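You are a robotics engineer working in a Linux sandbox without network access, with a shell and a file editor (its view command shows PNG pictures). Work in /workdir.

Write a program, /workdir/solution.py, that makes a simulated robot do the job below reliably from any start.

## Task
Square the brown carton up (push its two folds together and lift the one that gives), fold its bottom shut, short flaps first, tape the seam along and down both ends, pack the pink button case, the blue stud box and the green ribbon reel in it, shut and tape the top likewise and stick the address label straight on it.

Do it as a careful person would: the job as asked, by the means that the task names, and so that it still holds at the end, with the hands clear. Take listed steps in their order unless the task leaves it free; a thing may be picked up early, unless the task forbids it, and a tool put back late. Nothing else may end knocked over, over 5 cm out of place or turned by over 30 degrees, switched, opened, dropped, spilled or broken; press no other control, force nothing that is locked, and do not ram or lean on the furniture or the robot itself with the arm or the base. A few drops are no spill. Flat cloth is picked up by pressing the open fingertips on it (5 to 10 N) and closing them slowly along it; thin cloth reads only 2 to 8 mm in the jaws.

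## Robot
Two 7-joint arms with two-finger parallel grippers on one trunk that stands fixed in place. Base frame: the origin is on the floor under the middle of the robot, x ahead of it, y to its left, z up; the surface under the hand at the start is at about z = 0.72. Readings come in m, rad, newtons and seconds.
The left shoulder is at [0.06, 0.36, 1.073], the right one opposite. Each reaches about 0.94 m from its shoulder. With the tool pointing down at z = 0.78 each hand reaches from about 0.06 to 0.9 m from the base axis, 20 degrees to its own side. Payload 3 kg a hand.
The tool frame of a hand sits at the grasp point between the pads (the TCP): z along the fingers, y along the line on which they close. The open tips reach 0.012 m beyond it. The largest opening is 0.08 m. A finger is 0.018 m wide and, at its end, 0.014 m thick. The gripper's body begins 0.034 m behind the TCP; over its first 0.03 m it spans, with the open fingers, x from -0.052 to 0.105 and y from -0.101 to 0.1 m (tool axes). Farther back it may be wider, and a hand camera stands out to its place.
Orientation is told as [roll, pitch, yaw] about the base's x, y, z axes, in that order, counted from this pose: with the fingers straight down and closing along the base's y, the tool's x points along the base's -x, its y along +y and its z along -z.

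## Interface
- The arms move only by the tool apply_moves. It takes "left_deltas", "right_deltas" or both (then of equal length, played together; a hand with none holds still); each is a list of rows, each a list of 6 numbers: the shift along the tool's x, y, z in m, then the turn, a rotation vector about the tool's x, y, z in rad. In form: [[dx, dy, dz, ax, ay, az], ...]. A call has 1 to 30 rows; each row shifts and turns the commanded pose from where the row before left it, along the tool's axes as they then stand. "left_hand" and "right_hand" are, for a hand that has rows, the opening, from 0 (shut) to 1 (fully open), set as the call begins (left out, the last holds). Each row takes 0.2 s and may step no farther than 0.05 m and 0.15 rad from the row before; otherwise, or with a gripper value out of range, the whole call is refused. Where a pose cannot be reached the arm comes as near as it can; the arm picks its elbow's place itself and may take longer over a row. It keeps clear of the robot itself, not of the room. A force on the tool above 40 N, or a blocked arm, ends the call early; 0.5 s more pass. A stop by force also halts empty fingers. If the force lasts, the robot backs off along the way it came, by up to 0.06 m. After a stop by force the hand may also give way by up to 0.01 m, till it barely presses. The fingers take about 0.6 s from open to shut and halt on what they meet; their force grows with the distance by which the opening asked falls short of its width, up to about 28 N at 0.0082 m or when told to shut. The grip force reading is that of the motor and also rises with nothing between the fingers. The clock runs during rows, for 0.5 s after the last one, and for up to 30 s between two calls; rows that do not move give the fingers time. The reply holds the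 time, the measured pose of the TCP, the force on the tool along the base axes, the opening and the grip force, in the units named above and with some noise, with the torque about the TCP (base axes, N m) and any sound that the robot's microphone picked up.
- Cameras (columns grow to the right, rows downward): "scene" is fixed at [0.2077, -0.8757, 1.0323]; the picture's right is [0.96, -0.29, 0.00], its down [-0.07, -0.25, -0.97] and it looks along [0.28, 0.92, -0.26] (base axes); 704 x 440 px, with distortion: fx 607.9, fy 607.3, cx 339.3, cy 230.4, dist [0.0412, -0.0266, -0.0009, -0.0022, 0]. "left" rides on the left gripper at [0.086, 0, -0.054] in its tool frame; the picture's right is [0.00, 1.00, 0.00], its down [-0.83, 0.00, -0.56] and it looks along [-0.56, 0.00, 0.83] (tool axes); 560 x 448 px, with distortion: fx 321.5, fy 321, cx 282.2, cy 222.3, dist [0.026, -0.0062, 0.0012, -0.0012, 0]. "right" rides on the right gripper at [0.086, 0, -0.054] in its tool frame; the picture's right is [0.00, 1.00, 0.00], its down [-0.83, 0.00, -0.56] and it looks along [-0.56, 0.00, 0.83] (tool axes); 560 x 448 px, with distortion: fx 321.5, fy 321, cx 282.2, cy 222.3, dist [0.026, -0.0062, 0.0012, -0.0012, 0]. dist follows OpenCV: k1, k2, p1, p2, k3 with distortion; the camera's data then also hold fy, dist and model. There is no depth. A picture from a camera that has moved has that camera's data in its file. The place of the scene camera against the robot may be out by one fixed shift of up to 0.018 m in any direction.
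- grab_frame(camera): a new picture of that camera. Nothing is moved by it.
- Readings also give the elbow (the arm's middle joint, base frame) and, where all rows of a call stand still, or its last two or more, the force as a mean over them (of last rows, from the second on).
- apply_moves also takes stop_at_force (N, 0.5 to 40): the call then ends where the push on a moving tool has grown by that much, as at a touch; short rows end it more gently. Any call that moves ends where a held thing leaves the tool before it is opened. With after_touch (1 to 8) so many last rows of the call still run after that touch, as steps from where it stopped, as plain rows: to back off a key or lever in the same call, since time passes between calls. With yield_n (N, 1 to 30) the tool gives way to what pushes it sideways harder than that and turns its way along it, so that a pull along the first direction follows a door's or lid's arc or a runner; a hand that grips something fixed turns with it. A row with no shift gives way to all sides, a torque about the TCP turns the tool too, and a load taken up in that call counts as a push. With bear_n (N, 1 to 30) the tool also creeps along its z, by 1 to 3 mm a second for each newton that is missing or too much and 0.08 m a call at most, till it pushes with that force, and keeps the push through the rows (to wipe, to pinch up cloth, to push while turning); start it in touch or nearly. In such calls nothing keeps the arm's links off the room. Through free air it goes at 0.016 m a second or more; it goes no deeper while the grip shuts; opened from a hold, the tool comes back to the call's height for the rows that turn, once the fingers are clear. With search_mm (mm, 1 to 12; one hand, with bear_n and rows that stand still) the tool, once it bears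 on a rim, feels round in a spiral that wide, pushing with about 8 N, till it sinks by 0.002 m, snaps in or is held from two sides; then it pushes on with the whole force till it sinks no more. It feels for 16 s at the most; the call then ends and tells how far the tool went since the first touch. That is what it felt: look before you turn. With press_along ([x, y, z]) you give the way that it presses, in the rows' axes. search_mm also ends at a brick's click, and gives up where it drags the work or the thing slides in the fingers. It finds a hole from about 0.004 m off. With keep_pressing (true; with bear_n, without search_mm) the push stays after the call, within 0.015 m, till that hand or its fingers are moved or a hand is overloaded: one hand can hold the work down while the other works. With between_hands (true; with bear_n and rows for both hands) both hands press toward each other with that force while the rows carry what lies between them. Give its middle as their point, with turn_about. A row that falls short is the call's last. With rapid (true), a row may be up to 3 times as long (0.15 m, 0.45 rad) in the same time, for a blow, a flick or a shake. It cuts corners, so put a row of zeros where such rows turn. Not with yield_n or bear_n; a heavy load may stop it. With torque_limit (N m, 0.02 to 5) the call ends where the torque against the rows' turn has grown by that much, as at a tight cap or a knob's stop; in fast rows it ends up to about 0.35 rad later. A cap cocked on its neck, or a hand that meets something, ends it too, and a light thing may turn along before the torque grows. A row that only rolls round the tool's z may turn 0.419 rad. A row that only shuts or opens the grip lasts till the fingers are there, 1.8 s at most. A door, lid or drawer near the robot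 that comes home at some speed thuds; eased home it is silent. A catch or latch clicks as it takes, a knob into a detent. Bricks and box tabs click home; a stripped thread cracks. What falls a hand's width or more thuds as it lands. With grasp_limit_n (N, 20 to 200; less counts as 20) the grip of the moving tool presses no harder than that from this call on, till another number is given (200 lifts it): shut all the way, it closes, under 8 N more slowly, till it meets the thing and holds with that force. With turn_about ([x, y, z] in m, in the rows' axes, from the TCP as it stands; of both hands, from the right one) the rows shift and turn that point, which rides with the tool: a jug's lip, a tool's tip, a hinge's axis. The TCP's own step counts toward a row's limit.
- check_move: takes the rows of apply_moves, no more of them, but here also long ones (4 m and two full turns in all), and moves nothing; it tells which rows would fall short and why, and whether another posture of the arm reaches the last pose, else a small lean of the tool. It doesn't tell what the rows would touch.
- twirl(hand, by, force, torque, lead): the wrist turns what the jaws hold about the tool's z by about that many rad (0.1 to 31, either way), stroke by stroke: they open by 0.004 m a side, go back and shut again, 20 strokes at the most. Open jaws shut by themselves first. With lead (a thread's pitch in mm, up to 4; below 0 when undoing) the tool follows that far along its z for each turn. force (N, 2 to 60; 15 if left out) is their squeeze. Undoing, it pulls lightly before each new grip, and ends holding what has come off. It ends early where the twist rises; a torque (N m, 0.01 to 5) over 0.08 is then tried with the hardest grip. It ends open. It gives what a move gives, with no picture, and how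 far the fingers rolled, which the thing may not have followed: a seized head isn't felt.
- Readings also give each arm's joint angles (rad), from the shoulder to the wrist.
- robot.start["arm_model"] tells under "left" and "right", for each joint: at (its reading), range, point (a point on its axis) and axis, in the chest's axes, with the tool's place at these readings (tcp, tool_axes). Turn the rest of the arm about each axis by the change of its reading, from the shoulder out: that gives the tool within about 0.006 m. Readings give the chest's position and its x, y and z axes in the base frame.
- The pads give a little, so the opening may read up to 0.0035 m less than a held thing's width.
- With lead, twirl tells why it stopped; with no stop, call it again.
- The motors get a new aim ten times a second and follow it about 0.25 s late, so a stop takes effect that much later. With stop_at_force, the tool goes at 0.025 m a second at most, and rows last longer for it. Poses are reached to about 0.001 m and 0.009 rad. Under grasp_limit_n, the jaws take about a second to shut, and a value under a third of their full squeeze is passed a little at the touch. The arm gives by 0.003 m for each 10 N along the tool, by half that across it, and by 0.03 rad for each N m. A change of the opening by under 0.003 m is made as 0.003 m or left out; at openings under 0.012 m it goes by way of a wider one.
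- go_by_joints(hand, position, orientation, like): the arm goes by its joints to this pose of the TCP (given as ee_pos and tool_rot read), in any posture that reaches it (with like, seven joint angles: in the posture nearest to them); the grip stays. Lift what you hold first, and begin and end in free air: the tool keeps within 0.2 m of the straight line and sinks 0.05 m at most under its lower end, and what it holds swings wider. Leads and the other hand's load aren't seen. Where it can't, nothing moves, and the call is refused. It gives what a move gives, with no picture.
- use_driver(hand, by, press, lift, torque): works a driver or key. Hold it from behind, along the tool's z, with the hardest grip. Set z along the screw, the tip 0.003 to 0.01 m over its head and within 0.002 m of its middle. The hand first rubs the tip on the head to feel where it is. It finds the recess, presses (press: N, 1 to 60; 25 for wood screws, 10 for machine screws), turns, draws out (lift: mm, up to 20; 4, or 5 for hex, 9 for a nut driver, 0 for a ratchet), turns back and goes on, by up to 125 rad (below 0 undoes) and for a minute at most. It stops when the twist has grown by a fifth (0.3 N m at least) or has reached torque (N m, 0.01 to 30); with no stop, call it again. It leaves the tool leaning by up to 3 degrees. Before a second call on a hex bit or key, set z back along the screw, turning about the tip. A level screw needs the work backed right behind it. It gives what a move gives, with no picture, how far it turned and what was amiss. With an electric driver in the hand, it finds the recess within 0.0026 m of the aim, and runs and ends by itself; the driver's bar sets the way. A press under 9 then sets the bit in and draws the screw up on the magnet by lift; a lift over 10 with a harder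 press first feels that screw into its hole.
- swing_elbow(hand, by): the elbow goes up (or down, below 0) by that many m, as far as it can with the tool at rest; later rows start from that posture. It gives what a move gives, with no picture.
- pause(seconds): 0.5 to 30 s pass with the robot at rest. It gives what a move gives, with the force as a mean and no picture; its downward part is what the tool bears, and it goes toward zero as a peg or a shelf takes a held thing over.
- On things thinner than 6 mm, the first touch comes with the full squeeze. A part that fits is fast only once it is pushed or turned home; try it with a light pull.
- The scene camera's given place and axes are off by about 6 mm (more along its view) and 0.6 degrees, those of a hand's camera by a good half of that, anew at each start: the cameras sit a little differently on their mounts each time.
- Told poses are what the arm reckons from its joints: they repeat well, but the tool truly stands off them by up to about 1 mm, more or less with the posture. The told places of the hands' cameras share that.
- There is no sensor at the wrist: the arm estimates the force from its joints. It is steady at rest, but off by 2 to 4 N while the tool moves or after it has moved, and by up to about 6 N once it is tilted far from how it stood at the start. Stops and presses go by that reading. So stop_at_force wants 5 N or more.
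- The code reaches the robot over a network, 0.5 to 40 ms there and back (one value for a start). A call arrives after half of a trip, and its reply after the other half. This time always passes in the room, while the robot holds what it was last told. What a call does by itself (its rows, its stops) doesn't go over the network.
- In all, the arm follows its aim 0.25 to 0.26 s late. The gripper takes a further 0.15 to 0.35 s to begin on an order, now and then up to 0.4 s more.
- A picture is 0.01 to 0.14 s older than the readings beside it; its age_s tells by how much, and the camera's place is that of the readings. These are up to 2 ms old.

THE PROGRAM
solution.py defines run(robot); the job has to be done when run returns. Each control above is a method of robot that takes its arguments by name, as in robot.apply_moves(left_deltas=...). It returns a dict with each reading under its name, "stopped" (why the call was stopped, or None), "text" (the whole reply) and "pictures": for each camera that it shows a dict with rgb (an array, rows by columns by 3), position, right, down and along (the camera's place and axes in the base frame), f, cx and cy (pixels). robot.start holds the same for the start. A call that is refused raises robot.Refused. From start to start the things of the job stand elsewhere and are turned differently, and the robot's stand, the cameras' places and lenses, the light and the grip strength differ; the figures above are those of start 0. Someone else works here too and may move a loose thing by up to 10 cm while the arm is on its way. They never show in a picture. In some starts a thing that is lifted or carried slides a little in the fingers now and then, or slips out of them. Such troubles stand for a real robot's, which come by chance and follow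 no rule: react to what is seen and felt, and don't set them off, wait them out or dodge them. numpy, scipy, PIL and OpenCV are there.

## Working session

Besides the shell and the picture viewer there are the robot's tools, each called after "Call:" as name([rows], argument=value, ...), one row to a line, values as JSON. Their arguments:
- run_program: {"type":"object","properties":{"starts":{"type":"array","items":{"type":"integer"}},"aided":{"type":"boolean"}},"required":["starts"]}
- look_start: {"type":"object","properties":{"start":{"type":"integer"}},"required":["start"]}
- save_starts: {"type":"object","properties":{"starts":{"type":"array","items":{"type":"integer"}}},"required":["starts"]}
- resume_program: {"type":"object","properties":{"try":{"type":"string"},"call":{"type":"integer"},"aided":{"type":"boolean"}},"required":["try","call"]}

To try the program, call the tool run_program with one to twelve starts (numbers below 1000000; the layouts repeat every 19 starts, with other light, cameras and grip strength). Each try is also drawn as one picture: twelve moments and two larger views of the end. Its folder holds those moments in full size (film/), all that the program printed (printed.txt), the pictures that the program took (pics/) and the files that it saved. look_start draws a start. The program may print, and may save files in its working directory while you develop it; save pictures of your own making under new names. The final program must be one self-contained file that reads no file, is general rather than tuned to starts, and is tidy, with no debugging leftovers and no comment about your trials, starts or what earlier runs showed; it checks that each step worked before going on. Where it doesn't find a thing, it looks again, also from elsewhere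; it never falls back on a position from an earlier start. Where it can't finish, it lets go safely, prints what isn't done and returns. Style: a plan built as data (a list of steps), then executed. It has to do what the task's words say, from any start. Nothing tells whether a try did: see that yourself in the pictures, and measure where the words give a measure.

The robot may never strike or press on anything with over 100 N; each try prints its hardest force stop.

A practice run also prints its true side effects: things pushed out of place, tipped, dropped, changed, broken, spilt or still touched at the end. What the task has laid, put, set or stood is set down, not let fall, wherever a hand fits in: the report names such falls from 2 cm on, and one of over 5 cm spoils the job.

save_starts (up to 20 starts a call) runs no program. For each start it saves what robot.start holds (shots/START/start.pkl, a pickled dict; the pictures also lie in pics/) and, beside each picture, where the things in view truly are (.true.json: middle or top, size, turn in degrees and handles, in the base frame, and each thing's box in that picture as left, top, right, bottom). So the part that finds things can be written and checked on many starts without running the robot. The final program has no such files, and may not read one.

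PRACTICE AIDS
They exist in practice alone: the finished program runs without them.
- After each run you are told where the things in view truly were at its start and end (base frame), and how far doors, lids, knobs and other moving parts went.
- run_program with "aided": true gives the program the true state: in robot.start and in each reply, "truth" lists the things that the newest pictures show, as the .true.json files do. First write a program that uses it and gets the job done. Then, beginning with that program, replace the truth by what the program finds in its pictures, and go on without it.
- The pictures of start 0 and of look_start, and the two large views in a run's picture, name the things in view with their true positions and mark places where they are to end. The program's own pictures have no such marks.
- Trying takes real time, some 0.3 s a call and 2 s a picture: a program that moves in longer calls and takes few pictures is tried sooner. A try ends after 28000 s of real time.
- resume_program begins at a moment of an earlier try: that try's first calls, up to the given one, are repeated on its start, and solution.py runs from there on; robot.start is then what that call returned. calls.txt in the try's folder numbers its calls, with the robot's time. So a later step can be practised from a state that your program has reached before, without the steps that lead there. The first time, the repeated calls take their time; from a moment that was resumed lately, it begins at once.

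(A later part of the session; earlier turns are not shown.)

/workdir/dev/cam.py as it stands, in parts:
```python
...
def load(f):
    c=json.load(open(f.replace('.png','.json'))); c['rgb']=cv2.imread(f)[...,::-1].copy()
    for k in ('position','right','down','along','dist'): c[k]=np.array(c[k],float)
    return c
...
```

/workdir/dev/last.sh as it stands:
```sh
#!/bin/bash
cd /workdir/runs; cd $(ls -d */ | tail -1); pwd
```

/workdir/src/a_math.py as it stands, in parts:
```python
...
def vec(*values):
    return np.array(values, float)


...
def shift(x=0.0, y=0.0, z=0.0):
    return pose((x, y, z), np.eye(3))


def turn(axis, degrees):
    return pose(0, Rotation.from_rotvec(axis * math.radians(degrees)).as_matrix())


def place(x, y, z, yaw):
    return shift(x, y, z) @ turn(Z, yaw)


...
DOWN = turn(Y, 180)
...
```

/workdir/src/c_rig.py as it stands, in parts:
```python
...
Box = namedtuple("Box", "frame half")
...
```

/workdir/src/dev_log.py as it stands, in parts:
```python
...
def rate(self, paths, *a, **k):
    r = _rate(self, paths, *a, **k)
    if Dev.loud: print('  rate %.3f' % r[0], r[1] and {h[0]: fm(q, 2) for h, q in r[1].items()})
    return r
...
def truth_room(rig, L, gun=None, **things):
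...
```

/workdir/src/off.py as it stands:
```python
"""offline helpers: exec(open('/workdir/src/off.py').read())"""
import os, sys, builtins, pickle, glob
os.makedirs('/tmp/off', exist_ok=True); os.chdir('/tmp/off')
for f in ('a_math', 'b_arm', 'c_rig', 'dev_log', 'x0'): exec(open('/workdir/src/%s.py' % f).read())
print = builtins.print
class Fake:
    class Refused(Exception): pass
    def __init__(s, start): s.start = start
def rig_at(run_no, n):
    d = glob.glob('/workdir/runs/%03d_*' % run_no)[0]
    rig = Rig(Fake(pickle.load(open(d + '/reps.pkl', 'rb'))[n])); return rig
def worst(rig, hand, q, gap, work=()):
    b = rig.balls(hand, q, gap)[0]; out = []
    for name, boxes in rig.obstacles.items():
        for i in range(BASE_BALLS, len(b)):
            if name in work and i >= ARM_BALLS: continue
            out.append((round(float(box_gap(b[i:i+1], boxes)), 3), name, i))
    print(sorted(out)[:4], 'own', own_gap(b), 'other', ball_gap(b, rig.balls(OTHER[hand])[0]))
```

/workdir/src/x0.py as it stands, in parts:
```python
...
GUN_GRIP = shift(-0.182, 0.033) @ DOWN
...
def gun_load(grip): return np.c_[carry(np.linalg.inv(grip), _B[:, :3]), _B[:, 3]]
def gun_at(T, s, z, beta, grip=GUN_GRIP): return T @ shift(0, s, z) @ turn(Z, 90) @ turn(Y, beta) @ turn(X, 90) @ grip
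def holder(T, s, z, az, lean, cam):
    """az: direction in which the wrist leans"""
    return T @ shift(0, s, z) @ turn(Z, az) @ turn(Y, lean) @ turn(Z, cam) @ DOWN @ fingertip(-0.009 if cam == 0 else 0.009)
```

View /tmp/m.png

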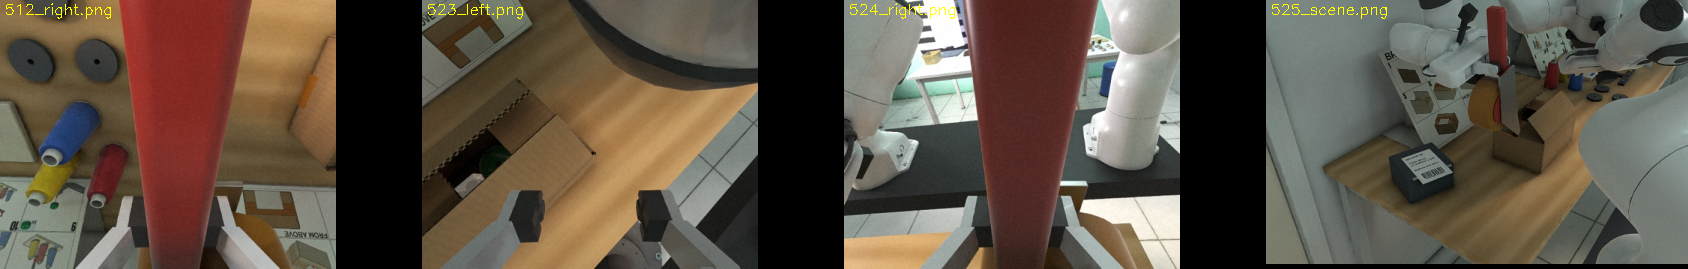

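```bash
cd /workdir/src; cat > /tmp/t.py <<'EOF'
exec(open('/workdir/src/off.py').read())
rig=rig_at(63,423); rig.reading['left_joint angles']=[-0.9,-.6,0,2.45,0,1.29,0]
grips={'a':GUN_GRIP,'b':GUN_GRIP@turn(Z,180),'b25':shift(-0.182,0.033,0.004)@turn(Y,-25)@turn(Z,180)@DOWN}
for cx in (0.40,0.45,0.50):
 for cy in (-0.12,-0.24,-0.36):
  row=[]
  for yaw in (0,15,30):
   truth_room(rig,(cx+0.33,cy),None); del rig.obstacles['clutter']
   C = place(cx, cy, 0.72, yaw); rig.obstacles['carton'] = [Box(C@shift(z=.05),vec(.074,.109,.05))]; T=C@shift(z=0.1008)@turn(Z,180)
   r=[]
   for gname,grip in grips.items():
    rig.load['right']=gun_load(grip)
    R=[gun_at(T,*p,grip) for p in ((.15,0.04,97),(.14,-.05,97),(.1175,-.05,97),(.1175,0,97),(.1085,.009,92),(0,.009,45),(-.1085,.009,35),(-.1175,-.05,35),(-.1175,-.05,55),(-.15,-.05,55),(-.15,.05,55))]
    r.append('%4.0f'%(1000*rig.rate({'right':R},0.022,('carton',))[0]))
   row.append(' '.join(r))
  print(cx,cy,' | '.join(row))
EOF
time python3 /tmp/t.py
```

```text
0.4 -0.12 -1000 -1000 -1000 | -1000 -1000 -1000 | -1000 -1000 -1000
0.4 -0.24 -1000 -1000 -1000 | -1000 -1000 -1000 | -1000 -1000 -1000
0.4 -0.36 -1000 -1000 -1000 | -1000 -1000 -1000 | -1000 -1000 -1000
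0.45 -0.12 -1000 -1000 -1000 | -1000 -1000   83 | -1000 -1000   54
0.45 -0.24 -1000 -1000 -1000 | -1000 -1000 -1000 | -1000 -1000 -1000
0.45 -0.36 -1000 -1000 -1000 | -1000 -1000 -1000 | -1000 -1000 -1000
0.5 -0.12 -1000 -1000 -1000 | -1000 -1000   97 | -1000 -1000   64
0.5 -0.24 -1000 -1000  103 | -1000 -1000  106 | -1000 -1000   97
0.5 -0.36 -1000 -1000  106 | -1000 -1000  106 | -1000 -1000 -1000
real	0m2.327s
user	0m2.264s
sys	0m0.193s
```

```bash
cd /workdir/src; cat > /tmp/t.py <<'EOF'
exec(open('/workdir/src/off.py').read())
rig=rig_at(63,423)
grips={'b25':shift(-0.182,0.033,0.004)@turn(Y,-25)@turn(Z,180)@DOWN}
for cx in (0.40,0.45,0.50):
 for cy in (-0.12,-0.24,-0.36):
  row=[]
  for yaw in (0,-15,-30):
   truth_room(rig,(cx+0.33,cy),None); del rig.obstacles['clutter']
   C = place(cx, cy, 0.72, yaw); rig.obstacles['carton'] = [Box(C@shift(z=.05),vec(.074,.109,.05))]; T=C@shift(z=0.1008)
   for gname,grip in grips.items():
    rig.load['right']=gun_load(grip)
    R=[gun_at(T,*p,grip) for p in ((.15,0.04,97),(.14,-.05,97),(.1175,-.05,97),(.1175,0,97),(.1085,.009,92),(.09,.009,92),(0,.009,45),(-.1085,.009,35),(-.1175,-.05,35),(-.1175,-.05,55),(-.15,-.05,55),(-.15,.05,55))]
    rig.reading['left_joint angles']=[-1.2,-.6,0,2.45,0,1.29,0]
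    alone=rig.rate({'right':R},0.022,('carton',))[0]; res=[(-1,)]
    if alone>0:
      for s,az,lean,cam in ((-.07,135,48,0),(-.03,135,35,0),(-.04,135,30,180),(-.02,225,48,0),(-.02,225,30,180),(0.02,225,40,0)):
        H=holder(T,s,0,az,lean,cam); Lp=[shift(z=0.06)@H]+[H]*5+[shift(-0.06,0,0.06)@H]
        res.append((round(1000*float(rig.rate({'left':Lp,'right':R[:6]},0.08,('carton',))[0])),s,az,lean,cam))
    row.append('%5.0f %-30s'%(1000*alone,max(res)))
  print(cx,cy,' | '.join(row))
EOF
time python3 /tmp/t.py
```

```text
0.4 -0.12    80 (26, -0.02, 225, 30, 180)      |    96 (52, -0.02, 225, 30, 180)      |    49 (40, -0.02, 225, 30, 180)     
0.4 -0.24    54 (32, -0.02, 225, 30, 180)      |    77 (25, -0.02, 225, 30, 180)      |    86 (29, -0.02, 225, 30, 180)     
0.4 -0.36    40 (-1,)                          |    45 (15, 0.02, 225, 40, 0)         |    70 (5, -0.02, 225, 30, 180)      
0.45 -0.12    74 (25, -0.07, 135, 48, 0)        |    95 (31, -0.02, 225, 48, 0)        |    89 (52, -0.02, 225, 30, 180)     
0.45 -0.24    51 (33, -0.02, 225, 30, 180)      |    78 (25, -0.07, 135, 48, 0)        |    89 (42, -0.02, 225, 30, 180)     
0.45 -0.36    24 (-1,)                          |    42 (5, -0.04, 135, 30, 180)       |    76 (16, 0.02, 225, 40, 0)        
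0.5 -0.12 -1000 (-1,)                          | -1000 (-1,)                          |    89 (25, -0.07, 135, 48, 0)       
0.5 -0.24    38 (9, -0.04, 135, 30, 180)       |    73 (24, -0.02, 225, 48, 0)        |    89 (31, -0.02, 225, 48, 0)       
0.5 -0.36    -4 (-1,)                          |    44 (-1,)                          |    73 (16, 0.02, 225, 40, 0)        
real	0m23.220s
user	0m22.795s
sys	0m0.580s
```

```bash
cd /workdir; ls; ls src dev runs | head -150; cat src/mk.sh; cat src/a_math.py
```

```text
__pycache__
dev
pics
runs
shots
solution.py
src
start0
dev:
arm.py
cam.py
e1.py
e10.py
e11.py
e12.py
e13.py
e14.py
e15.py
e16.py
e17.py
e18.py
e19.py
e2.py
e20.py
e21.py
e3.py
e4.py
e5.py
e6.py
e7.py
e8.py
e9.py
ik.py
k1.py
k2.py
k3.py
k4.py
k5.py
k6.py
kin.py
last.sh
lay.py
lib0.py
lib1.py
mont.py

runs:
002_start6
003_start6
004_start8
005_start8
006_start8
007_start8
008_start8
009_start8
010_start8
011_start8
012_start8
013_start8
014_start8
015_start8
016_start8
017_start8
018_start8
019_start8
020_start8
021_start8
022_start8
023_start8
024_start8
025_start8
026_start8
027_start8
028_start27
029_start27
030_start14
031_start6
032_start8
033_start14
033_start16
033_start3
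034_start8
035_start8
036_start8
037_start8
038_start8
039_start8
040_start8
041_start8
042_start8
043_start8
044_start8
045_start8
046_start8
047_start8
048_start8
049_start8
050_start8
051_start8
052_start8
053_start8
054_start8
055_start8
056_start8
057_start8
058_start8
059_start8
060_start8
061_start8
062_start8
063_start8
064_start8
065_start8
066_start8
067_start8

src:
a_math.py
b_arm.py
c_rig.py
dev_log.py
lg.sh
mk.sh
off.py
t1.py
x0.py
x1.py
x10.py
x2.py
x3.py
x4.py
x5.py
x6.py
x7.py
x8.py
x9.py
cd /workdir/src; cat a_math.py b_arm.py c_rig.py dev_log.py "$@" > ../solution.py; python3 -m py_compile ../solution.py
import math
from collections import namedtuple

import cv2
import numpy as np
from scipy.optimize import least_squares
from scipy.spatial.transform import Rotation

# ---------------------------------------------------------------- poses (4 x 4, metres and degrees)

X, Y, Z = np.eye(3)
HANDS = ("left", "right")
SIDE = {"left": 1, "right": -1}
OTHER = {"left": "right", "right": "left"}


def vec(*values):
    return np.array(values, float)


def sin(degrees):
    return math.sin(math.radians(degrees))


def cos(degrees):
    return math.cos(math.radians(degrees))


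def pose(position, axes):
    result = np.eye(4)
    result[:3, :3], result[:3, 3] = axes, position
    return result


def shift(x=0.0, y=0.0, z=0.0):
    return pose((x, y, z), np.eye(3))


def turn(axis, degrees):
    return pose(0, Rotation.from_rotvec(axis * math.radians(degrees)).as_matrix())


def place(x, y, z, yaw):
    return shift(x, y, z) @ turn(Z, yaw)


def yaw_of(frame):
    return math.degrees(math.atan2(frame[1, 0], frame[0, 0]))


def carry(frame, points):
    return np.asarray(points, float) @ frame[:3, :3].T + frame[:3, 3]


def difference(start, end):
    """Shift and rotation vector that lead from one pose to another, in the first one's axes."""
    step = np.linalg.inv(start) @ end
    return np.r_[step[:3, 3], Rotation.from_matrix(step[:3, :3]).as_rotvec()]


def subdivide(starts, paths, step, angle):
    """Cuts the paths of one or both hands into equally many small steps."""
    result = {hand: [] for hand in paths}
    last = dict(starts)
    for index in range(max(len(path) for path in paths.values())):
        goals = {hand: path[min(index, len(path) - 1)] for hand, path in paths.items()}
        deltas = {hand: difference(last[hand], goals[hand]) for hand in paths}
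        count = max(max(np.linalg.norm(d[:3]) / step, np.linalg.norm(d[3:]) / angle) for d in deltas.values())
        count = max(1, math.ceil(count - 1e-6))
        for hand, delta in deltas.items():
            for part in np.arange(1, count + 1) / count:
                result[hand].append(last[hand] @ pose(delta[:3] * part, Rotation.from_rotvec(delta[3:] * part).as_matrix()))
        last = goals
    return result


DOWN = turn(Y, 180)
TIP = 0.012
FINGER_HALF_WIDTH = 0.009
FINGER_THICKNESS = 0.015
FULL_GAP = 0.08


def fingertip(x=0.0, y=0.0):
    """Leads from a point of the fingertips' end plane to the TCP."""
    return shift(-x, -y, -TIP)
```

```bash
cd /workdir; cat src/b_arm.py; cat src/c_rig.py
```

```text
# ---------------------------------------------------------------- model of the arms

LINKS = [(0, 0, 0), (0, 0, -1), (0, 0.316, 1), (0.0825, 0, 1), (-0.0825, 0.384, -1), (0, 0, 1), (0.088, 0, 1)]
FLANGE_TO_TCP = 0.207
JOINT_LOW = vec(-2.862, -1.728, -2.862, 0.105, -2.862, -0.576, -3.648)
JOINT_HIGH = vec(2.862, 1.728, 2.862, 3.037, 2.862, 3.124, 2.077)
LINK_BALLS = [np.array(balls) for balls in (
    [(0, -.07, 0, .06), (0, -.02, 0, .06), (0, 0, -.12, .06), (0, 0, -.18, .062), (0, 0, -.26, .08)],
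    [(0, 0, .02, .06), (0, 0, .07, .06), (0, -.07, .03, .055), (0, -.12, 0, .058), (0, -.17, 0, .058)],
    [(0, 0, -.06, .055), (0, 0, -.1, .058), (.04, .03, -.035, .055), (.0825, .06, 0, .053), (.0825, .02, 0, .053)],
    [(0, 0, .02, .053), (0, 0, .06, .053), (-.04, .035, .03, .055), (-.0825, .105, 0, .058), (-.0825, .06, 0, .055)],
    [(0, 0, -.22, .056), (0, .04, -.18, .05), (0, 0, -.17, .055), (0, .05, -.13, .052), (0, .065, -.09, .05),
     (0, .075, -.05, .05), (0, .045, 0, .05), (0, .08, 0, .052)],
    [(0, 0, 0, .05), (.045, .015, 0, .05), (.088, .038, 0, .05), (.088, -.01, 0, .05)],
    [(0, 0, .075, .046), (.035, .035, .082, .028), (.048, .048, .085, .022)])]
BASE_BALLS, UPPER_ARM_BALLS, FOREARM_BALLS, ARM_BALLS = 5, 15, 26, 35
HAND_BALLS = np.array(
    [(0, y, -.054, .021) for y in np.linspace(-.083, .083, 7)] + [(0, y, -.08, .03) for y in np.linspace(-.072, .072, 5)]
    + [(-.037, y, z, .017) for y in (-.004, .004) for z in (-.06, -.075)]
    + [(x, y, z, .015) for x, z in ((.083, -.07), (.101, -.058)) for y in (-.01, .01)] + [(.055, 0, -.095, .016)])
NOTHING = np.zeros((0, 4))


def joint_signs(hand):
    mirror = -SIDE[hand]
    return vec(mirror, 1, mirror, -1, mirror, -1, mirror), vec(0, 0, 0, 0, 0, math.pi, mirror * math.pi / 4)


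def shoulder(hand):
    return vec(0.06, 0.36 * SIDE[hand], 1.073)


def hand_mount(hand):
    return turn(Z, 180 + 45 * SIDE[hand])[:3, :3]


def link_step(index, angles):
    length, offset, twist = LINKS[index]
    tilt = np.array([[1, 0, 0], [0, 0, -twist], [0, twist, 0]]) if twist else np.eye(3)
    spin = np.zeros((len(angles), 3, 3))
    spin[:, 0, 0] = spin[:, 1, 1] = np.cos(angles)
    spin[:, 1, 0] = np.sin(angles)
    spin[:, 0, 1], spin[:, 2, 2] = -spin[:, 1, 0], 1
    return X * length + tilt[:, 2] * offset, tilt @ spin


def link_frames(hand, joints):
    """Origins and axes of the seven links and the tool, for rows of joint angles."""
    signs, zero = joint_signs(hand)
    angles = np.atleast_2d(joints) * signs + zero
    origin, axes, frames = shoulder(hand)[None], np.eye(3)[None], []
    for index in range(7):
        offset, rotation = link_step(index, angles[:, index])
        origin, axes = origin + axes @ offset + np.zeros((len(angles), 1)), axes @ rotation
        frames.append((origin, axes))
    return frames + [(origin + axes[:, :, 2] * FLANGE_TO_TCP, axes @ hand_mount(hand))]


def tool_pose(hand, joints):
    origin, axes = link_frames(hand, joints)[-1]
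    return pose(origin[0], axes[0])


def finger_balls(gap):
    return np.array([(0, side * (gap / 2 + y), z, radius) for side in (-1, 1)
                     for y, z, radius in ((.007, .003, .009), (.014, -.02, .013))])


def placed_balls(origins, axes, balls):
    centres = origins[:, None] + np.einsum("nij,bj->nbi", axes, balls[:, :3])
    return np.concatenate([centres, np.broadcast_to(balls[:, 3:], centres.shape[:2] + (1,))], -1)


def arm_balls(hand, joints, extra=NOTHING):
    """Balls that enclose the arm, the hand and whatever extra rides with the tool."""
    groups = LINK_BALLS + [np.vstack([HAND_BALLS, extra])]
    return np.concatenate([placed_balls(*frame, balls) for frame, balls in zip(link_frames(hand, joints), groups)], 1)


def ball_gap(first, second):
    distances = np.linalg.norm(first[..., :, None, :3] - second[..., None, :, :3], axis=-1)
    return (distances - first[..., :, None, 3] - second[..., None, :, 3]).min((-1, -2))


def own_gap(balls):
    """How far the wrist, the hand and its load stay from their own arm."""
    gap = ball_gap(balls[..., ARM_BALLS:, :], balls[..., :UPPER_ARM_BALLS, :])
    gap = np.minimum(gap, ball_gap(balls[..., FOREARM_BALLS:ARM_BALLS, :], balls[..., :BASE_BALLS, :]))
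    load = balls[..., ARM_BALLS + len(HAND_BALLS):, :]
    return np.minimum(gap, ball_gap(load, balls[..., :FOREARM_BALLS + 2, :])) if load.shape[-2] else gap


def joint_margin(joints):
    return np.minimum(joints - JOINT_LOW, JOINT_HIGH - joints).min(-1)


def postures(hand, target, margin=0.2, count=120):
    """All joint angles that reach a pose, sampled along the last joint."""
    signs, zero = joint_signs(hand)
    last = np.linspace(JOINT_LOW[6] + margin, JOINT_HIGH[6] - margin, count) * signs[6] + zero[6]
    offset, rotation = link_step(6, last)
    axes6 = target[:3, :3] @ hand_mount(hand).T @ rotation.transpose(0, 2, 1)
    back = shoulder(hand) - (target[:3, 3] - FLANGE_TO_TCP * target[:3, 2] - axes6 @ offset)
    upper, fore, knee = LINKS[2][1], LINKS[4][1], LINKS[3][0]
    a, b = math.hypot(upper, knee), math.hypot(fore, knee)
    found = []
    with np.errstate(invalid="ignore"):
        elbow = np.arccos((a * a + b * b - (back ** 2).sum(1)) / (2 * a * b))
        elbow += math.atan2(upper, knee) + math.atan2(fore, knee) - 2 * math.pi
        across = np.sign(knee - knee * np.cos(elbow) - upper * np.sin(elbow))
        along = knee * np.sin(elbow) - upper * np.cos(elbow) - fore
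        back6 = np.einsum("nji,nj->ni", axes6, back)
        rise = np.arcsin(along / np.hypot(back6[:, 0], back6[:, 1]))
        for bend in (rise, math.pi - rise):
            bend = (bend - np.arctan2(back6[:, 1], back6[:, 0]) + 1) % (2 * math.pi) - 1
            axes5 = axes6 @ link_step(5, bend)[1].transpose(0, 2, 1)
            back5 = np.einsum("nji,nj->ni", axes5, back)
            twist = np.arctan2(-back5[:, 1] * across, back5[:, 0] * across)
            axes3 = axes5 @ link_step(4, twist)[1].transpose(0, 2, 1) @ link_step(3, elbow)[1].transpose(0, 2, 1)
            for s in (1, -1):
                found.append(np.stack([np.arctan2(s * axes3[:, 1, 2], s * axes3[:, 0, 2]), s * np.arccos(axes3[:, 2, 2]),
                                       np.arctan2(s * axes3[:, 2, 1], -s * axes3[:, 2, 0]), elbow, twist, bend, last], 1))
    joints = (np.vstack(found) - zero) * signs
    return joints[joint_margin(joints) > margin]


def follow(hand, joints, path):
    """Joint angles along a path of small steps, by least joint motion as the arm does it; NaN once it is lost."""
    joints, signs, result = np.array(np.atleast_2d(joints), float), joint_signs(hand)[0], []
    lost = np.zeros(len(joints), bool)
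    for target in path:
        for _ in range(2):
            frames = link_frames(hand, joints)
            tcp, axes = frames[-1]
            spins = np.stack([frame[1][:, :, 2] for frame in frames[:7]], 1) * signs[:, None]
            levers = tcp[:, None] - np.stack([frame[0] for frame in frames[:7]], 1)
            columns = np.concatenate([np.cross(spins, levers), spins], -1)
            error = np.c_[target[:3, 3] - tcp, np.cross(axes.transpose(0, 2, 1), target[:3, :3].T).sum(1) / 2]
            normal = columns.transpose(0, 2, 1) @ columns + 1e-5 * np.eye(6)
            change = (columns @ np.linalg.solve(normal, error[..., None]))[..., 0]
            lost |= np.abs(change).max(1) > 0.5
            joints = joints + np.clip(change, -0.5, 0.5)
        lost |= np.linalg.norm(error, axis=1) > 0.02
        result.append(np.where(lost[:, None], np.nan, joints))
    return np.stack(result, 1)


# ---------------------------------------------------------------- obstacles and motion

class Trouble(Exception):
    """A step did not go as it should."""


Box = namedtuple("Box", "frame half")
ROOMY = 0.04
TRAVEL_GAP = 0.012
REST = vec(-0.2, -0.6, 0, 2.45, 0, 1.29, -0.2)


def box_gap(balls, boxes):
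    """Least distance of each set of balls from the boxes."""
    gap = np.full(balls.shape[:-2], 1.0)
    for frame, half in boxes:
        beyond = np.abs((balls[..., :3] - frame[:3, 3]) @ frame[:3, :3]) - half
        distance = np.linalg.norm(np.maximum(beyond, 0), axis=-1) + np.minimum(beyond.max(-1), 0)
        gap = np.minimum(gap, (distance - balls[..., 3]).min(-1, initial=1.0))
    return gap


class Rig:
    """The robot, with what is known of the room around it."""

    def __init__(self, robot):
        self.robot = robot
        self.reading = dict(robot.start)
        self.aim = {hand: self.measured(hand) for hand in HANDS}
        self.load = {hand: NOTHING for hand in HANDS}
        self.obstacles = {"stand": [Box(shift(-0.1, 0, 0.54), vec(0.27, 0.6, 0.2))]}
        self.sounds = []
        self.random = np.random.default_rng(0)

    def call(self, control, **arguments):
        try:
            reply = getattr(self.robot, control)(**arguments)
        except self.robot.Refused as refusal:
            raise Trouble(f"the robot refused {control}: {refusal}") from refusal
        self.reading.update(reply)
        self.sounds += [sound.strip() for sound in str(reply.get("heard", "")).split(",") if sound]
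        return reply

    def measured(self, hand):
        axes = Rotation.from_euler("xyz", self.reading[hand + "_tool_rot"]).as_matrix()
        return pose(self.reading[hand + "_ee_pos"], axes) @ DOWN

    def joints(self, hand):
        return vec(*self.reading[hand + "_joint angles"])

    def force(self, hand):
        return vec(*self.reading[hand + "_wrist_force"])

    def gap(self, hand):
        return self.reading[hand + "_finger_gap"]

    def wait(self, seconds):
        self.call("pause", seconds=seconds)

    def move(self, paths, gap=None, step=0.035, angle=0.12, settle=0, **options):
        """Plays tool paths, {hand: [pose, ...]}; returns whether stop_at_force ended them."""
        steps = subdivide(self.aim, paths, step, angle)
        steps = {hand: poses + poses[-1:] * settle for hand, poses in steps.items()}
        for first in range(0, max(map(len, steps.values())), 30):
            for hand, poses in steps.items():
                part = [self.aim[hand]] + poses[first:first + 30]
                options[hand + "_deltas"] = [difference(a, b).tolist() for a, b in zip(part, part[1:])]
                if gap is not None:
                    options[hand + "_hand"] = gap / FULL_GAP
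            reply = self.call("apply_moves", **options)
            if reply["stopped"] or "out of reach" in reply["text"]:
                self.aim = {hand: self.measured(hand) for hand in HANDS}
                if reply["stopped"] and "stop_at_force" in options:
                    return True
                raise Trouble(reply["stopped"] or "a pose was out of reach")
            self.aim.update({hand: poses[first:first + 30][-1] for hand, poses in steps.items()})
        return False

    def set_gap(self, hands, gap, **options):
        self.move({hand: [self.aim[hand]] for hand in hands}, gap=gap, settle=4, **options)

    def boxes(self, without=()):
        return [box for name, boxes in self.obstacles.items() if name not in without for box in boxes]

    def balls(self, hand, joints=None, gap=None):
        fingers = finger_balls(self.gap(hand) if gap is None else gap)
        return arm_balls(hand, self.joints(hand) if joints is None else joints, np.vstack([fingers, self.load[hand]]))

    def room_gap(self, balls, work=()):
        """Distance of arm balls from the room. Fingers and load may touch the table, the whole hand the work."""
        body, fingers = ARM_BALLS, ARM_BALLS + len(HAND_BALLS)
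        return np.minimum.reduce([box_gap(balls[..., BASE_BALLS:body, :], self.boxes()),
                                  box_gap(balls[..., body:fingers, :], self.boxes(work)),
                                  box_gap(balls[..., fingers:, :], self.boxes((*work, "table") if work else ()))])

    def hand_gap(self, paths, gap, work=()):
        """Distance of the hands alone from the room along their paths: a quick test before the arms are planned."""
        least = 1.0
        for hand, path in paths.items():
            poses = np.array(subdivide({hand: path[0]}, {hand: path}, 0.02, 0.15)[hand])
            extra = np.vstack([finger_balls(gap), self.load[hand]])
            for balls, without in ((HAND_BALLS, work), (extra, (*work, "table"))):
                least = min(least, box_gap(placed_balls(poses[:, :3, 3], poses[:, :3, :3], balls), self.boxes(without)).min())
        return least

    def rate(self, paths, gap, work=(), keep=False):
        """Best postures to begin the paths in, and the clearance they leave. With keep, the present ones are rated."""
        starts = {hand: self.aim[hand] if keep else path[0] for hand, path in paths.items()}
        steps = subdivide(starts, paths, 0.02, 0.1)
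        ranked = []
        for hand in paths:
            first = self.joints(hand)[None] if keep else postures(hand, starts[hand])
            first = first[::max(1, len(first) // 24)]
            joints = follow(hand, first, steps[hand]) if len(first) else np.zeros((0, 1, 7))
            margin = joint_margin(joints).min(1)
            usable = margin > (-0.05 if keep else 0.03)
            if not usable.any():
                return -1.0, None
            first, joints, margin = first[usable], joints[usable], margin[usable]
            balls = self.balls(hand, joints.reshape(-1, 7), gap).reshape(*joints.shape[:2], -1, 4)
            room = np.minimum(self.room_gap(balls, work), own_gap(balls)).min(1)
            if len(paths) == 1:
                room = np.minimum(room, ball_gap(balls, self.balls(OTHER[hand])[0]).min(1))
            ease = 0.03 * np.minimum(margin, 0.4) - 0.001 * np.abs(first - self.joints(hand)).sum(1)
            order = np.argsort(-(np.minimum(room, ROOMY) + ease))[:8 if len(paths) == 2 else 1]
            ranked.append([(room[k], ease[k], {hand: first[k]}, balls[k]) for k in order])
        choices = ranked[0]
        if len(paths) == 2:
            choices = [(min(a[0], b[0], ball_gap(a[3], b[3]).min()), a[1] + b[1], {**a[2], **b[2]})
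                       for a in ranked[0] for b in ranked[1]]
        best = max(choices, key=lambda choice: min(choice[0], ROOMY) + choice[1])
        return best[0], best[2]

    def clearance(self, hand, joints, others):
        balls = self.balls(hand, joints)
        return np.minimum.reduce([self.room_gap(balls), own_gap(balls), ball_gap(balls, others)])

    def leg_is_clear(self, hand, start, end, others):
        parts = np.linspace(0, 1, int(np.abs(end - start).max() / 0.05) + 3)
        room = self.clearance(hand, start + parts[:, None] * (end - start), others)
        away = np.minimum(parts, 1 - parts) * np.abs(end - start).max()
        return np.all(room >= np.minimum(ROOMY, min(TRAVEL_GAP, room[0], room[-1]) - 0.002 + 0.05 * away))

    def route(self, hand, goal, standing):
        """Joint angles to pass on a clear way from the arms' given postures to one arm's goal, or None."""
        start, others = standing[hand], self.balls(OTHER[hand], standing[OTHER[hand]])[0]
        if ball_gap(self.balls(hand, goal), others)[0] < 0.004:
            return None
        if self.leg_is_clear(hand, start, goal, others):
            return [goal]
        spread = np.linspace(0.15, 1.0, 240)[:, None] * self.random.normal(size=(240, 7))
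        vias = start + self.random.uniform(-0.1, 1.1, size=(240, 1)) * (goal - start) + spread
        vias = vias[joint_margin(vias) > 0.2]
        reached, leading = [], []
        for via in vias[self.clearance(hand, vias, others) > ROOMY][:40]:
            if self.leg_is_clear(hand, start, via, others):
                if self.leg_is_clear(hand, via, goal, others):
                    return [via, goal]
                reached.append(via)
            elif self.leg_is_clear(hand, via, goal, others):
                leading.append(via)
        return next(([a, b, goal] for a in reached[:8] for b in leading[:8] if self.leg_is_clear(hand, a, b, others)), None)

    def travel(self, hand, route):
        """Goes by the joints, in legs short enough to stay on the checked way; by rows where a leg is refused."""
        for end in route:
            legs = np.linspace(self.joints(hand), end, math.ceil(np.abs(end - self.joints(hand)).max()) + 1)[1:]
            for joints in np.clip(legs, JOINT_LOW + 0.2, JOINT_HIGH - 0.2):
                target = tool_pose(hand, joints)
                try:
                    reply = self.call("go_by_joints", hand=hand, position=target[:3, 3].tolist(), like=joints.tolist(),
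                                      orientation=Rotation.from_matrix((target @ DOWN)[:3, :3]).as_euler("xyz").tolist())
                except Trouble:
                    self.move({hand: [tool_pose(hand, between) for between in np.linspace(self.joints(hand), joints, 10)[1:]]})
                    continue
                if reply["stopped"]:
                    self.aim = {each: self.measured(each) for each in HANDS}
                    raise Trouble(reply["stopped"])
                self.aim[hand] = target

    def take_postures(self, goals):
        """Brings the arms to joint goals one after the other, in an order for which there is a way."""
        orders = [list(goals.items()), list(goals.items())[::-1]][:len(goals)]
        for order in orders + [[(hand, REST)] + order for order in orders for hand, _ in order[1:]]:
            standing, routes = {hand: self.joints(hand) for hand in HANDS}, []
            for hand, goal in order:
                routes.append((hand, self.route(hand, goal, standing)))
                standing[hand] = goal
                if routes[-1][1] is None:
                    break
            else:
                for hand, route in routes:
                    self.travel(hand, route)
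                return
        raise Trouble("the arms find no way to their places")

    def park(self, *hands):
        self.take_postures({hand: REST for hand in hands})

    def prepare(self, options, gap, work=(), least=0.0, tries=8):
        """Of (choice, paths) options, picks the roomiest, brings the hands to its first poses and returns the choice."""
        quick = [min(self.hand_gap(paths, gap, work), ROOMY / 2) for _, paths in options]
        best = (least, None, None)
        for index in np.argsort(-np.round(quick, 3), kind="stable")[:tries]:
            room, goals = self.rate(options[index][1], gap, work)
            if room > best[0]:
                best = (room, goals, options[index][0])
            if best[0] >= quick[index] - 0.002 and best[1]:
                break
        if best[1] is None:
            raise Trouble("there is no room for the hands")
        self.take_postures(best[1])
        return best[2]
```

```bash
cd /workdir; cat src/dev_log.py; cat src/x0.py; cat src/off.py; cat src/lg.sh
```

```text
# ======================= development harness
import pickle, glob, re, time, builtins
np.set_printoptions(precision=4, suppress=True, linewidth=160)
_LOG = open("log.txt", "w")
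def print(*a):
    _LOG.write(" ".join(str(x) for x in a) + "\n"); _LOG.flush()
def fm(v, k=3): return ' '.join('%.*f' % (k, x) for x in np.ravel(v))
class Dev:
    n = 0; loud = False; truth = {}; reps = {}; aims = {}
_call, _move, _rate, _travel = Rig.call, Rig.move, Rig.rate, Rig.travel
def call(self, control, **a):
    Dev.aims[Dev.n] = dict(self.aim)
    try: rep = _call(self, control, **a)
    except Trouble as e: print('  REFUSED', Dev.n, e, a.get('hand'), a.get('like') and fm(a['like'], 2)); raise
    Dev.n += 1
    for t in rep.get('truth', []) or []: Dev.truth[t['name']] = t
    Dev.reps[Dev.n] = {k: v for k, v in self.reading.items() if k not in ('pictures', 'arm_model', 'text')}
    Dev.reps[Dev.n]['control'] = control
    extra = [l for l in rep['text'].split('\n') if l and 'so far' not in l and not re.match(r'(t|left_|right_|chest|left joints|right joints|truth)[^:]*: [-\[\d]', l)]
    if rep.get('stopped') and 'stop_at_force' not in a: print('  STOP', Dev.n, rep['stopped'][:160])
    elif control != 'grab_frame' and [l for l in extra if not l.startswith(('stopped', 'taken')) and (Dev.loud or l != 'heard: rip')]: print('  TEXT', Dev.n, [l[:150] for l in extra], rep.get('heard'))
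    return rep
def move(self, paths, **k):
    r = _move(self, paths, **k)
    if Dev.loud:
        for h in paths:
            print(f"  [{Dev.n}] {h[0]} p={fm(self.measured(h)[:3,3])} e={fm((self.measured(h)-self.aim[h])[:3,3]*1000,1)} F={fm(self.force(h),1)} g={self.gap(h)}" + (f" q={fm(self.joints(h),2)}" if joint_margin(self.joints(h)) < 0.1 else ''))
    return r
def rate(self, paths, *a, **k):
    r = _rate(self, paths, *a, **k)
    if Dev.loud: print('  rate %.3f' % r[0], r[1] and {h[0]: fm(q, 2) for h, q in r[1].items()})
    return r
def travel(self, hand, route):
    _travel(self, hand, route); d = np.abs(self.joints(hand) - route[-1]).max()
    if d > 0.15 or Dev.loud: print('  travel', Dev.n, hand, len(route), 'off %.2f' % d, 't=%.0f' % self.reading['t'])
Rig.call, Rig.move, Rig.rate, Rig.travel = call, move, rate, travel
def dump(rig):
    Dev.aims[Dev.n] = dict(rig.aim); pickle.dump(Dev.aims, open('aims.pkl', 'wb')); pickle.dump(Dev.reps, open('reps.pkl', 'wb'))
def restore(rig, run_no, n):
    d = glob.glob('/workdir/runs/%03d_*' % run_no)[0]; Dev.n = n
    try:
        Dev.aims = {k: v for k, v in pickle.load(open(d + '/aims.pkl', 'rb')).items() if k <= n}; rig.aim = dict(Dev.aims[n])
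    except FileNotFoundError: pass
def show(rig, tag, *cams):
    Dev.truth = {}
    for c in cams or ('scene',): rig.call('grab_frame', camera=c)
    t = Dev.truth.get('brown carton', {})
    a = ' '.join('%s=%.0f' % (''.join(w[0] for w in n[13:].replace(' flap', '').split()), v['now']) for n, v in sorted(Dev.truth.items()) if n.startswith('brown') and 'now' in v)
    print('*', Dev.n, tag, a, t.get('centre'), t.get('yaw'), t.get('tilt'))
def guarded(f):
    def run(robot):
        rig = Rig(robot)
        try: f(rig)
        except Trouble as e: print('TROUBLE', Dev.n, e)
        finally: dump(rig)
    return run
def truth_room(rig, L, gun=None, **things):
    rig.obstacles['table'] = [Box(shift(L[0] - 0.2, L[1] - 0.6, 0.62), vec(0.29, 1.01, 0.1))]
    rig.obstacles['leaflet'] = [Box(shift(L[0], L[1], 0.853) @ turn(Y, 36) @ shift(0.02), vec(0.022, 0.21, 0.165))]
    rig.obstacles['clutter'] = [Box(shift(L[0] + x, L[1] + y, 0.72), vec(0.022, 0.022, 0.11)) for x, y in ((-0.161, -0.408), (-0.241, -0.45), (-0.161, -0.493))]
    size = dict(pink=(.04, .026, .015), blue=(.0425, .025, .016), reel=(.028, .028, .014), feeder=(.06, .075, .0375))
    for n, (x, y, a) in things.items(): rig.obstacles[n] = [Box(place(x, y, 0.72 + size[n][2], a), vec(*size[n]))]
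    if gun is not None:
        G = place(gun[0], gun[1], 0.749, gun[2]) @ shift(0.1415, -0.0505)
        rig.obstacles['gun'] = [Box(G @ shift(-0.106, 0.06) @ turn(Z, a), vec(0.05, 0.0225, 0.029)) for a in (0, 45, 90, 135)] + [Box(G @ shift(-0.03, 0.015), vec(0.045, 0.028, 0.029)), Box(G @ shift(-0.23, 0.033), vec(0.066, 0.012, 0.016))]
        return G
def palm(wall, lean, depth=0.0):
    """wall: z into the wall, x along it toward the side to which the wrist leans"""
    return wall @ shift(FINGER_HALF_WIDTH * (1 - cos(lean)), 0, depth - FINGER_HALF_WIDTH * sin(lean)) @ turn(Y, -lean) @ fingertip()
def palms(carton, point, alpha, depth, lean=12):
    return {h: palm(carton @ shift(point[0], SIDE[h] * 0.1085, point[1]) @ turn(Y, alpha - 90) @ turn(X, 90 * SIDE[h]), lean, depth) for h in HANDS}
def series(L): return {h: [x[h] for x in L] for h in L[0]}
def wall_frame(C, side, height):
    long = side in (0, 180)
    return C @ turn(Z, side) @ shift(0.072 if long else 0.105, 0, height - (0 if long else 0.004))
def on_flap(angle, r, off):
    return shift(-r * sin(angle) + off * cos(angle), 0, r * cos(angle) + off * sin(angle))
def carton_boxes(C, height, short, long):
    B = []
    for side in (0, 90, 180, -90):
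        W = wall_frame(C, side, height); w = 0.108 if side in (0, 180) else 0.073
        B += [Box(W @ shift(z=-height / 2), vec(0.002, w, height / 2)), Box(W @ turn(Y, -(long if side in (0, 180) else short)) @ shift(z=0.035), vec(0.002, w, 0.035))]
    return B
def flap_poses(W, stations, lean, camera, face):
    """face 1: pushes on the outer face, -1: on the inner"""
    axes = turn(Y, lean) @ turn(Z, camera) @ DOWN; out = []
    for a, r, off in stations:
        corner = -FINGER_HALF_WIDTH * np.clip(8 * face * vec(cos(a), 0, sin(a)) @ axes[:3, 0], -1, 1)
        out.append(W @ on_flap(a, r, face * (off + 0.00175)) @ axes @ fingertip(corner))
    return out
def bend(rig, C, height, sides, stations, back, face, leans, hold):
    opts = []
    for lean in leans:
      for pair in (sides, sides[::-1]) if sides[0] != 90 else (sides,):
        for cams in ((0, 0), (0, 180), (180, 0), (180, 180)):
            paths = {h: flap_poses(wall_frame(C, s, height), stations + back, lean, c, face) for h, s, c in zip(HANDS, pair, cams)}
            opts.append(((paths, lean, pair, cams), paths))
    for o in opts: print('   ', o[0][1:], '%.3f %.3f' % (rig.hand_gap(o[1], 0.048, ('carton',)), rig.rate(o[1], 0.048, ('carton',))[0]))
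    paths, *rest = rig.prepare(opts, 0.048, ('carton',)); print(rest)
    rig.move({h: paths[h][:2] for h in HANDS}, gap=0.048, step=0.02); show(rig, 'in', 'left', 'scene')
    rig.move({h: paths[h][2:len(stations)] for h in HANDS}, step=0.01); rig.wait(hold); show(rig, 'bent', 'left', 'right', 'scene')
    rig.move({h: paths[h][len(stations):] for h in HANDS}, step=0.015); rig.wait(2); show(rig, 'free', 'left', 'right', 'scene')
def tuck(rig, C, height, last):
    def S(h, u, w): return wall_frame(C, 90 * SIDE[h], height) @ shift(-u, 0, w) @ turn(Z, -90 * SIDE[h]) @ DOWN @ fingertip(0, -0.055 * SIDE[h])
    P = [(-0.03, 0.12), (-0.025, 0.05)] + [(r * sin(a), r * cos(a)) for a, r in ((0, .05), (20, .048), (40, .045), (60, .04), (75, .037))] + [(0.035, 0), (0.033, -0.018), last]
    B = [(0.035, -0.015), (0.04, 0), (0.04, 0.04), (0.02, 0.12)]
    paths = {h: [S(h, *p) for p in P + B] for h in HANDS}
    rig.prepare([(0, paths)], 0.08, ('carton',))
    rig.move({h: paths[h][:2] for h in HANDS}, gap=0.08, step=0.02); show(rig, 'in', 'left')
    rig.move({h: paths[h][2:len(P)] for h in HANDS}, step=0.007); rig.wait(8); show(rig, 'tucked', 'left', 'right', 'scene')
    rig.move({h: paths[h][len(P):] for h in HANDS}, step=0.015); rig.wait(2); show(rig, 'free', 'left', 'right', 'scene')
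GUN_GRIP = shift(-0.182, 0.033) @ DOWN
_B = np.array([(0, 0, z, .015) for z in (-.015, .015)] + [(-.04, .02, 0, .034), (-.106, .06, 0, .058)] + [(x, .033, 0, .019) for x in np.arange(-.18, -.29, -.026)])
def gun_load(grip): return np.c_[carry(np.linalg.inv(grip), _B[:, :3]), _B[:, 3]]
def gun_at(T, s, z, beta, grip=GUN_GRIP): return T @ shift(0, s, z) @ turn(Z, 90) @ turn(Y, beta) @ turn(X, 90) @ grip
def holder(T, s, z, az, lean, cam):
    """az: direction in which the wrist leans"""
    return T @ shift(0, s, z) @ turn(Z, az) @ turn(Y, lean) @ turn(Z, cam) @ DOWN @ fingertip(-0.009 if cam == 0 else 0.009)
"""offline helpers: exec(open('/workdir/src/off.py').read())"""
import os, sys, builtins, pickle, glob
os.makedirs('/tmp/off', exist_ok=True); os.chdir('/tmp/off')
for f in ('a_math', 'b_arm', 'c_rig', 'dev_log', 'x0'): exec(open('/workdir/src/%s.py' % f).read())
print = builtins.print
class Fake:
    class Refused(Exception): pass
    def __init__(s, start): s.start = start
def rig_at(run_no, n):
    d = glob.glob('/workdir/runs/%03d_*' % run_no)[0]
    rig = Rig(Fake(pickle.load(open(d + '/reps.pkl', 'rb'))[n])); return rig
def worst(rig, hand, q, gap, work=()):
    b = rig.balls(hand, q, gap)[0]; out = []
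    for name, boxes in rig.obstacles.items():
        for i in range(BASE_BALLS, len(b)):
            if name in work and i >= ARM_BALLS: continue
            out.append((round(float(box_gap(b[i:i+1], boxes)), 3), name, i))
    print(sorted(out)[:4], 'own', own_gap(b), 'other', ball_gap(b, rig.balls(OTHER[hand])[0]))
cd /workdir; cat $(bash dev/last.sh)/log.txt
```

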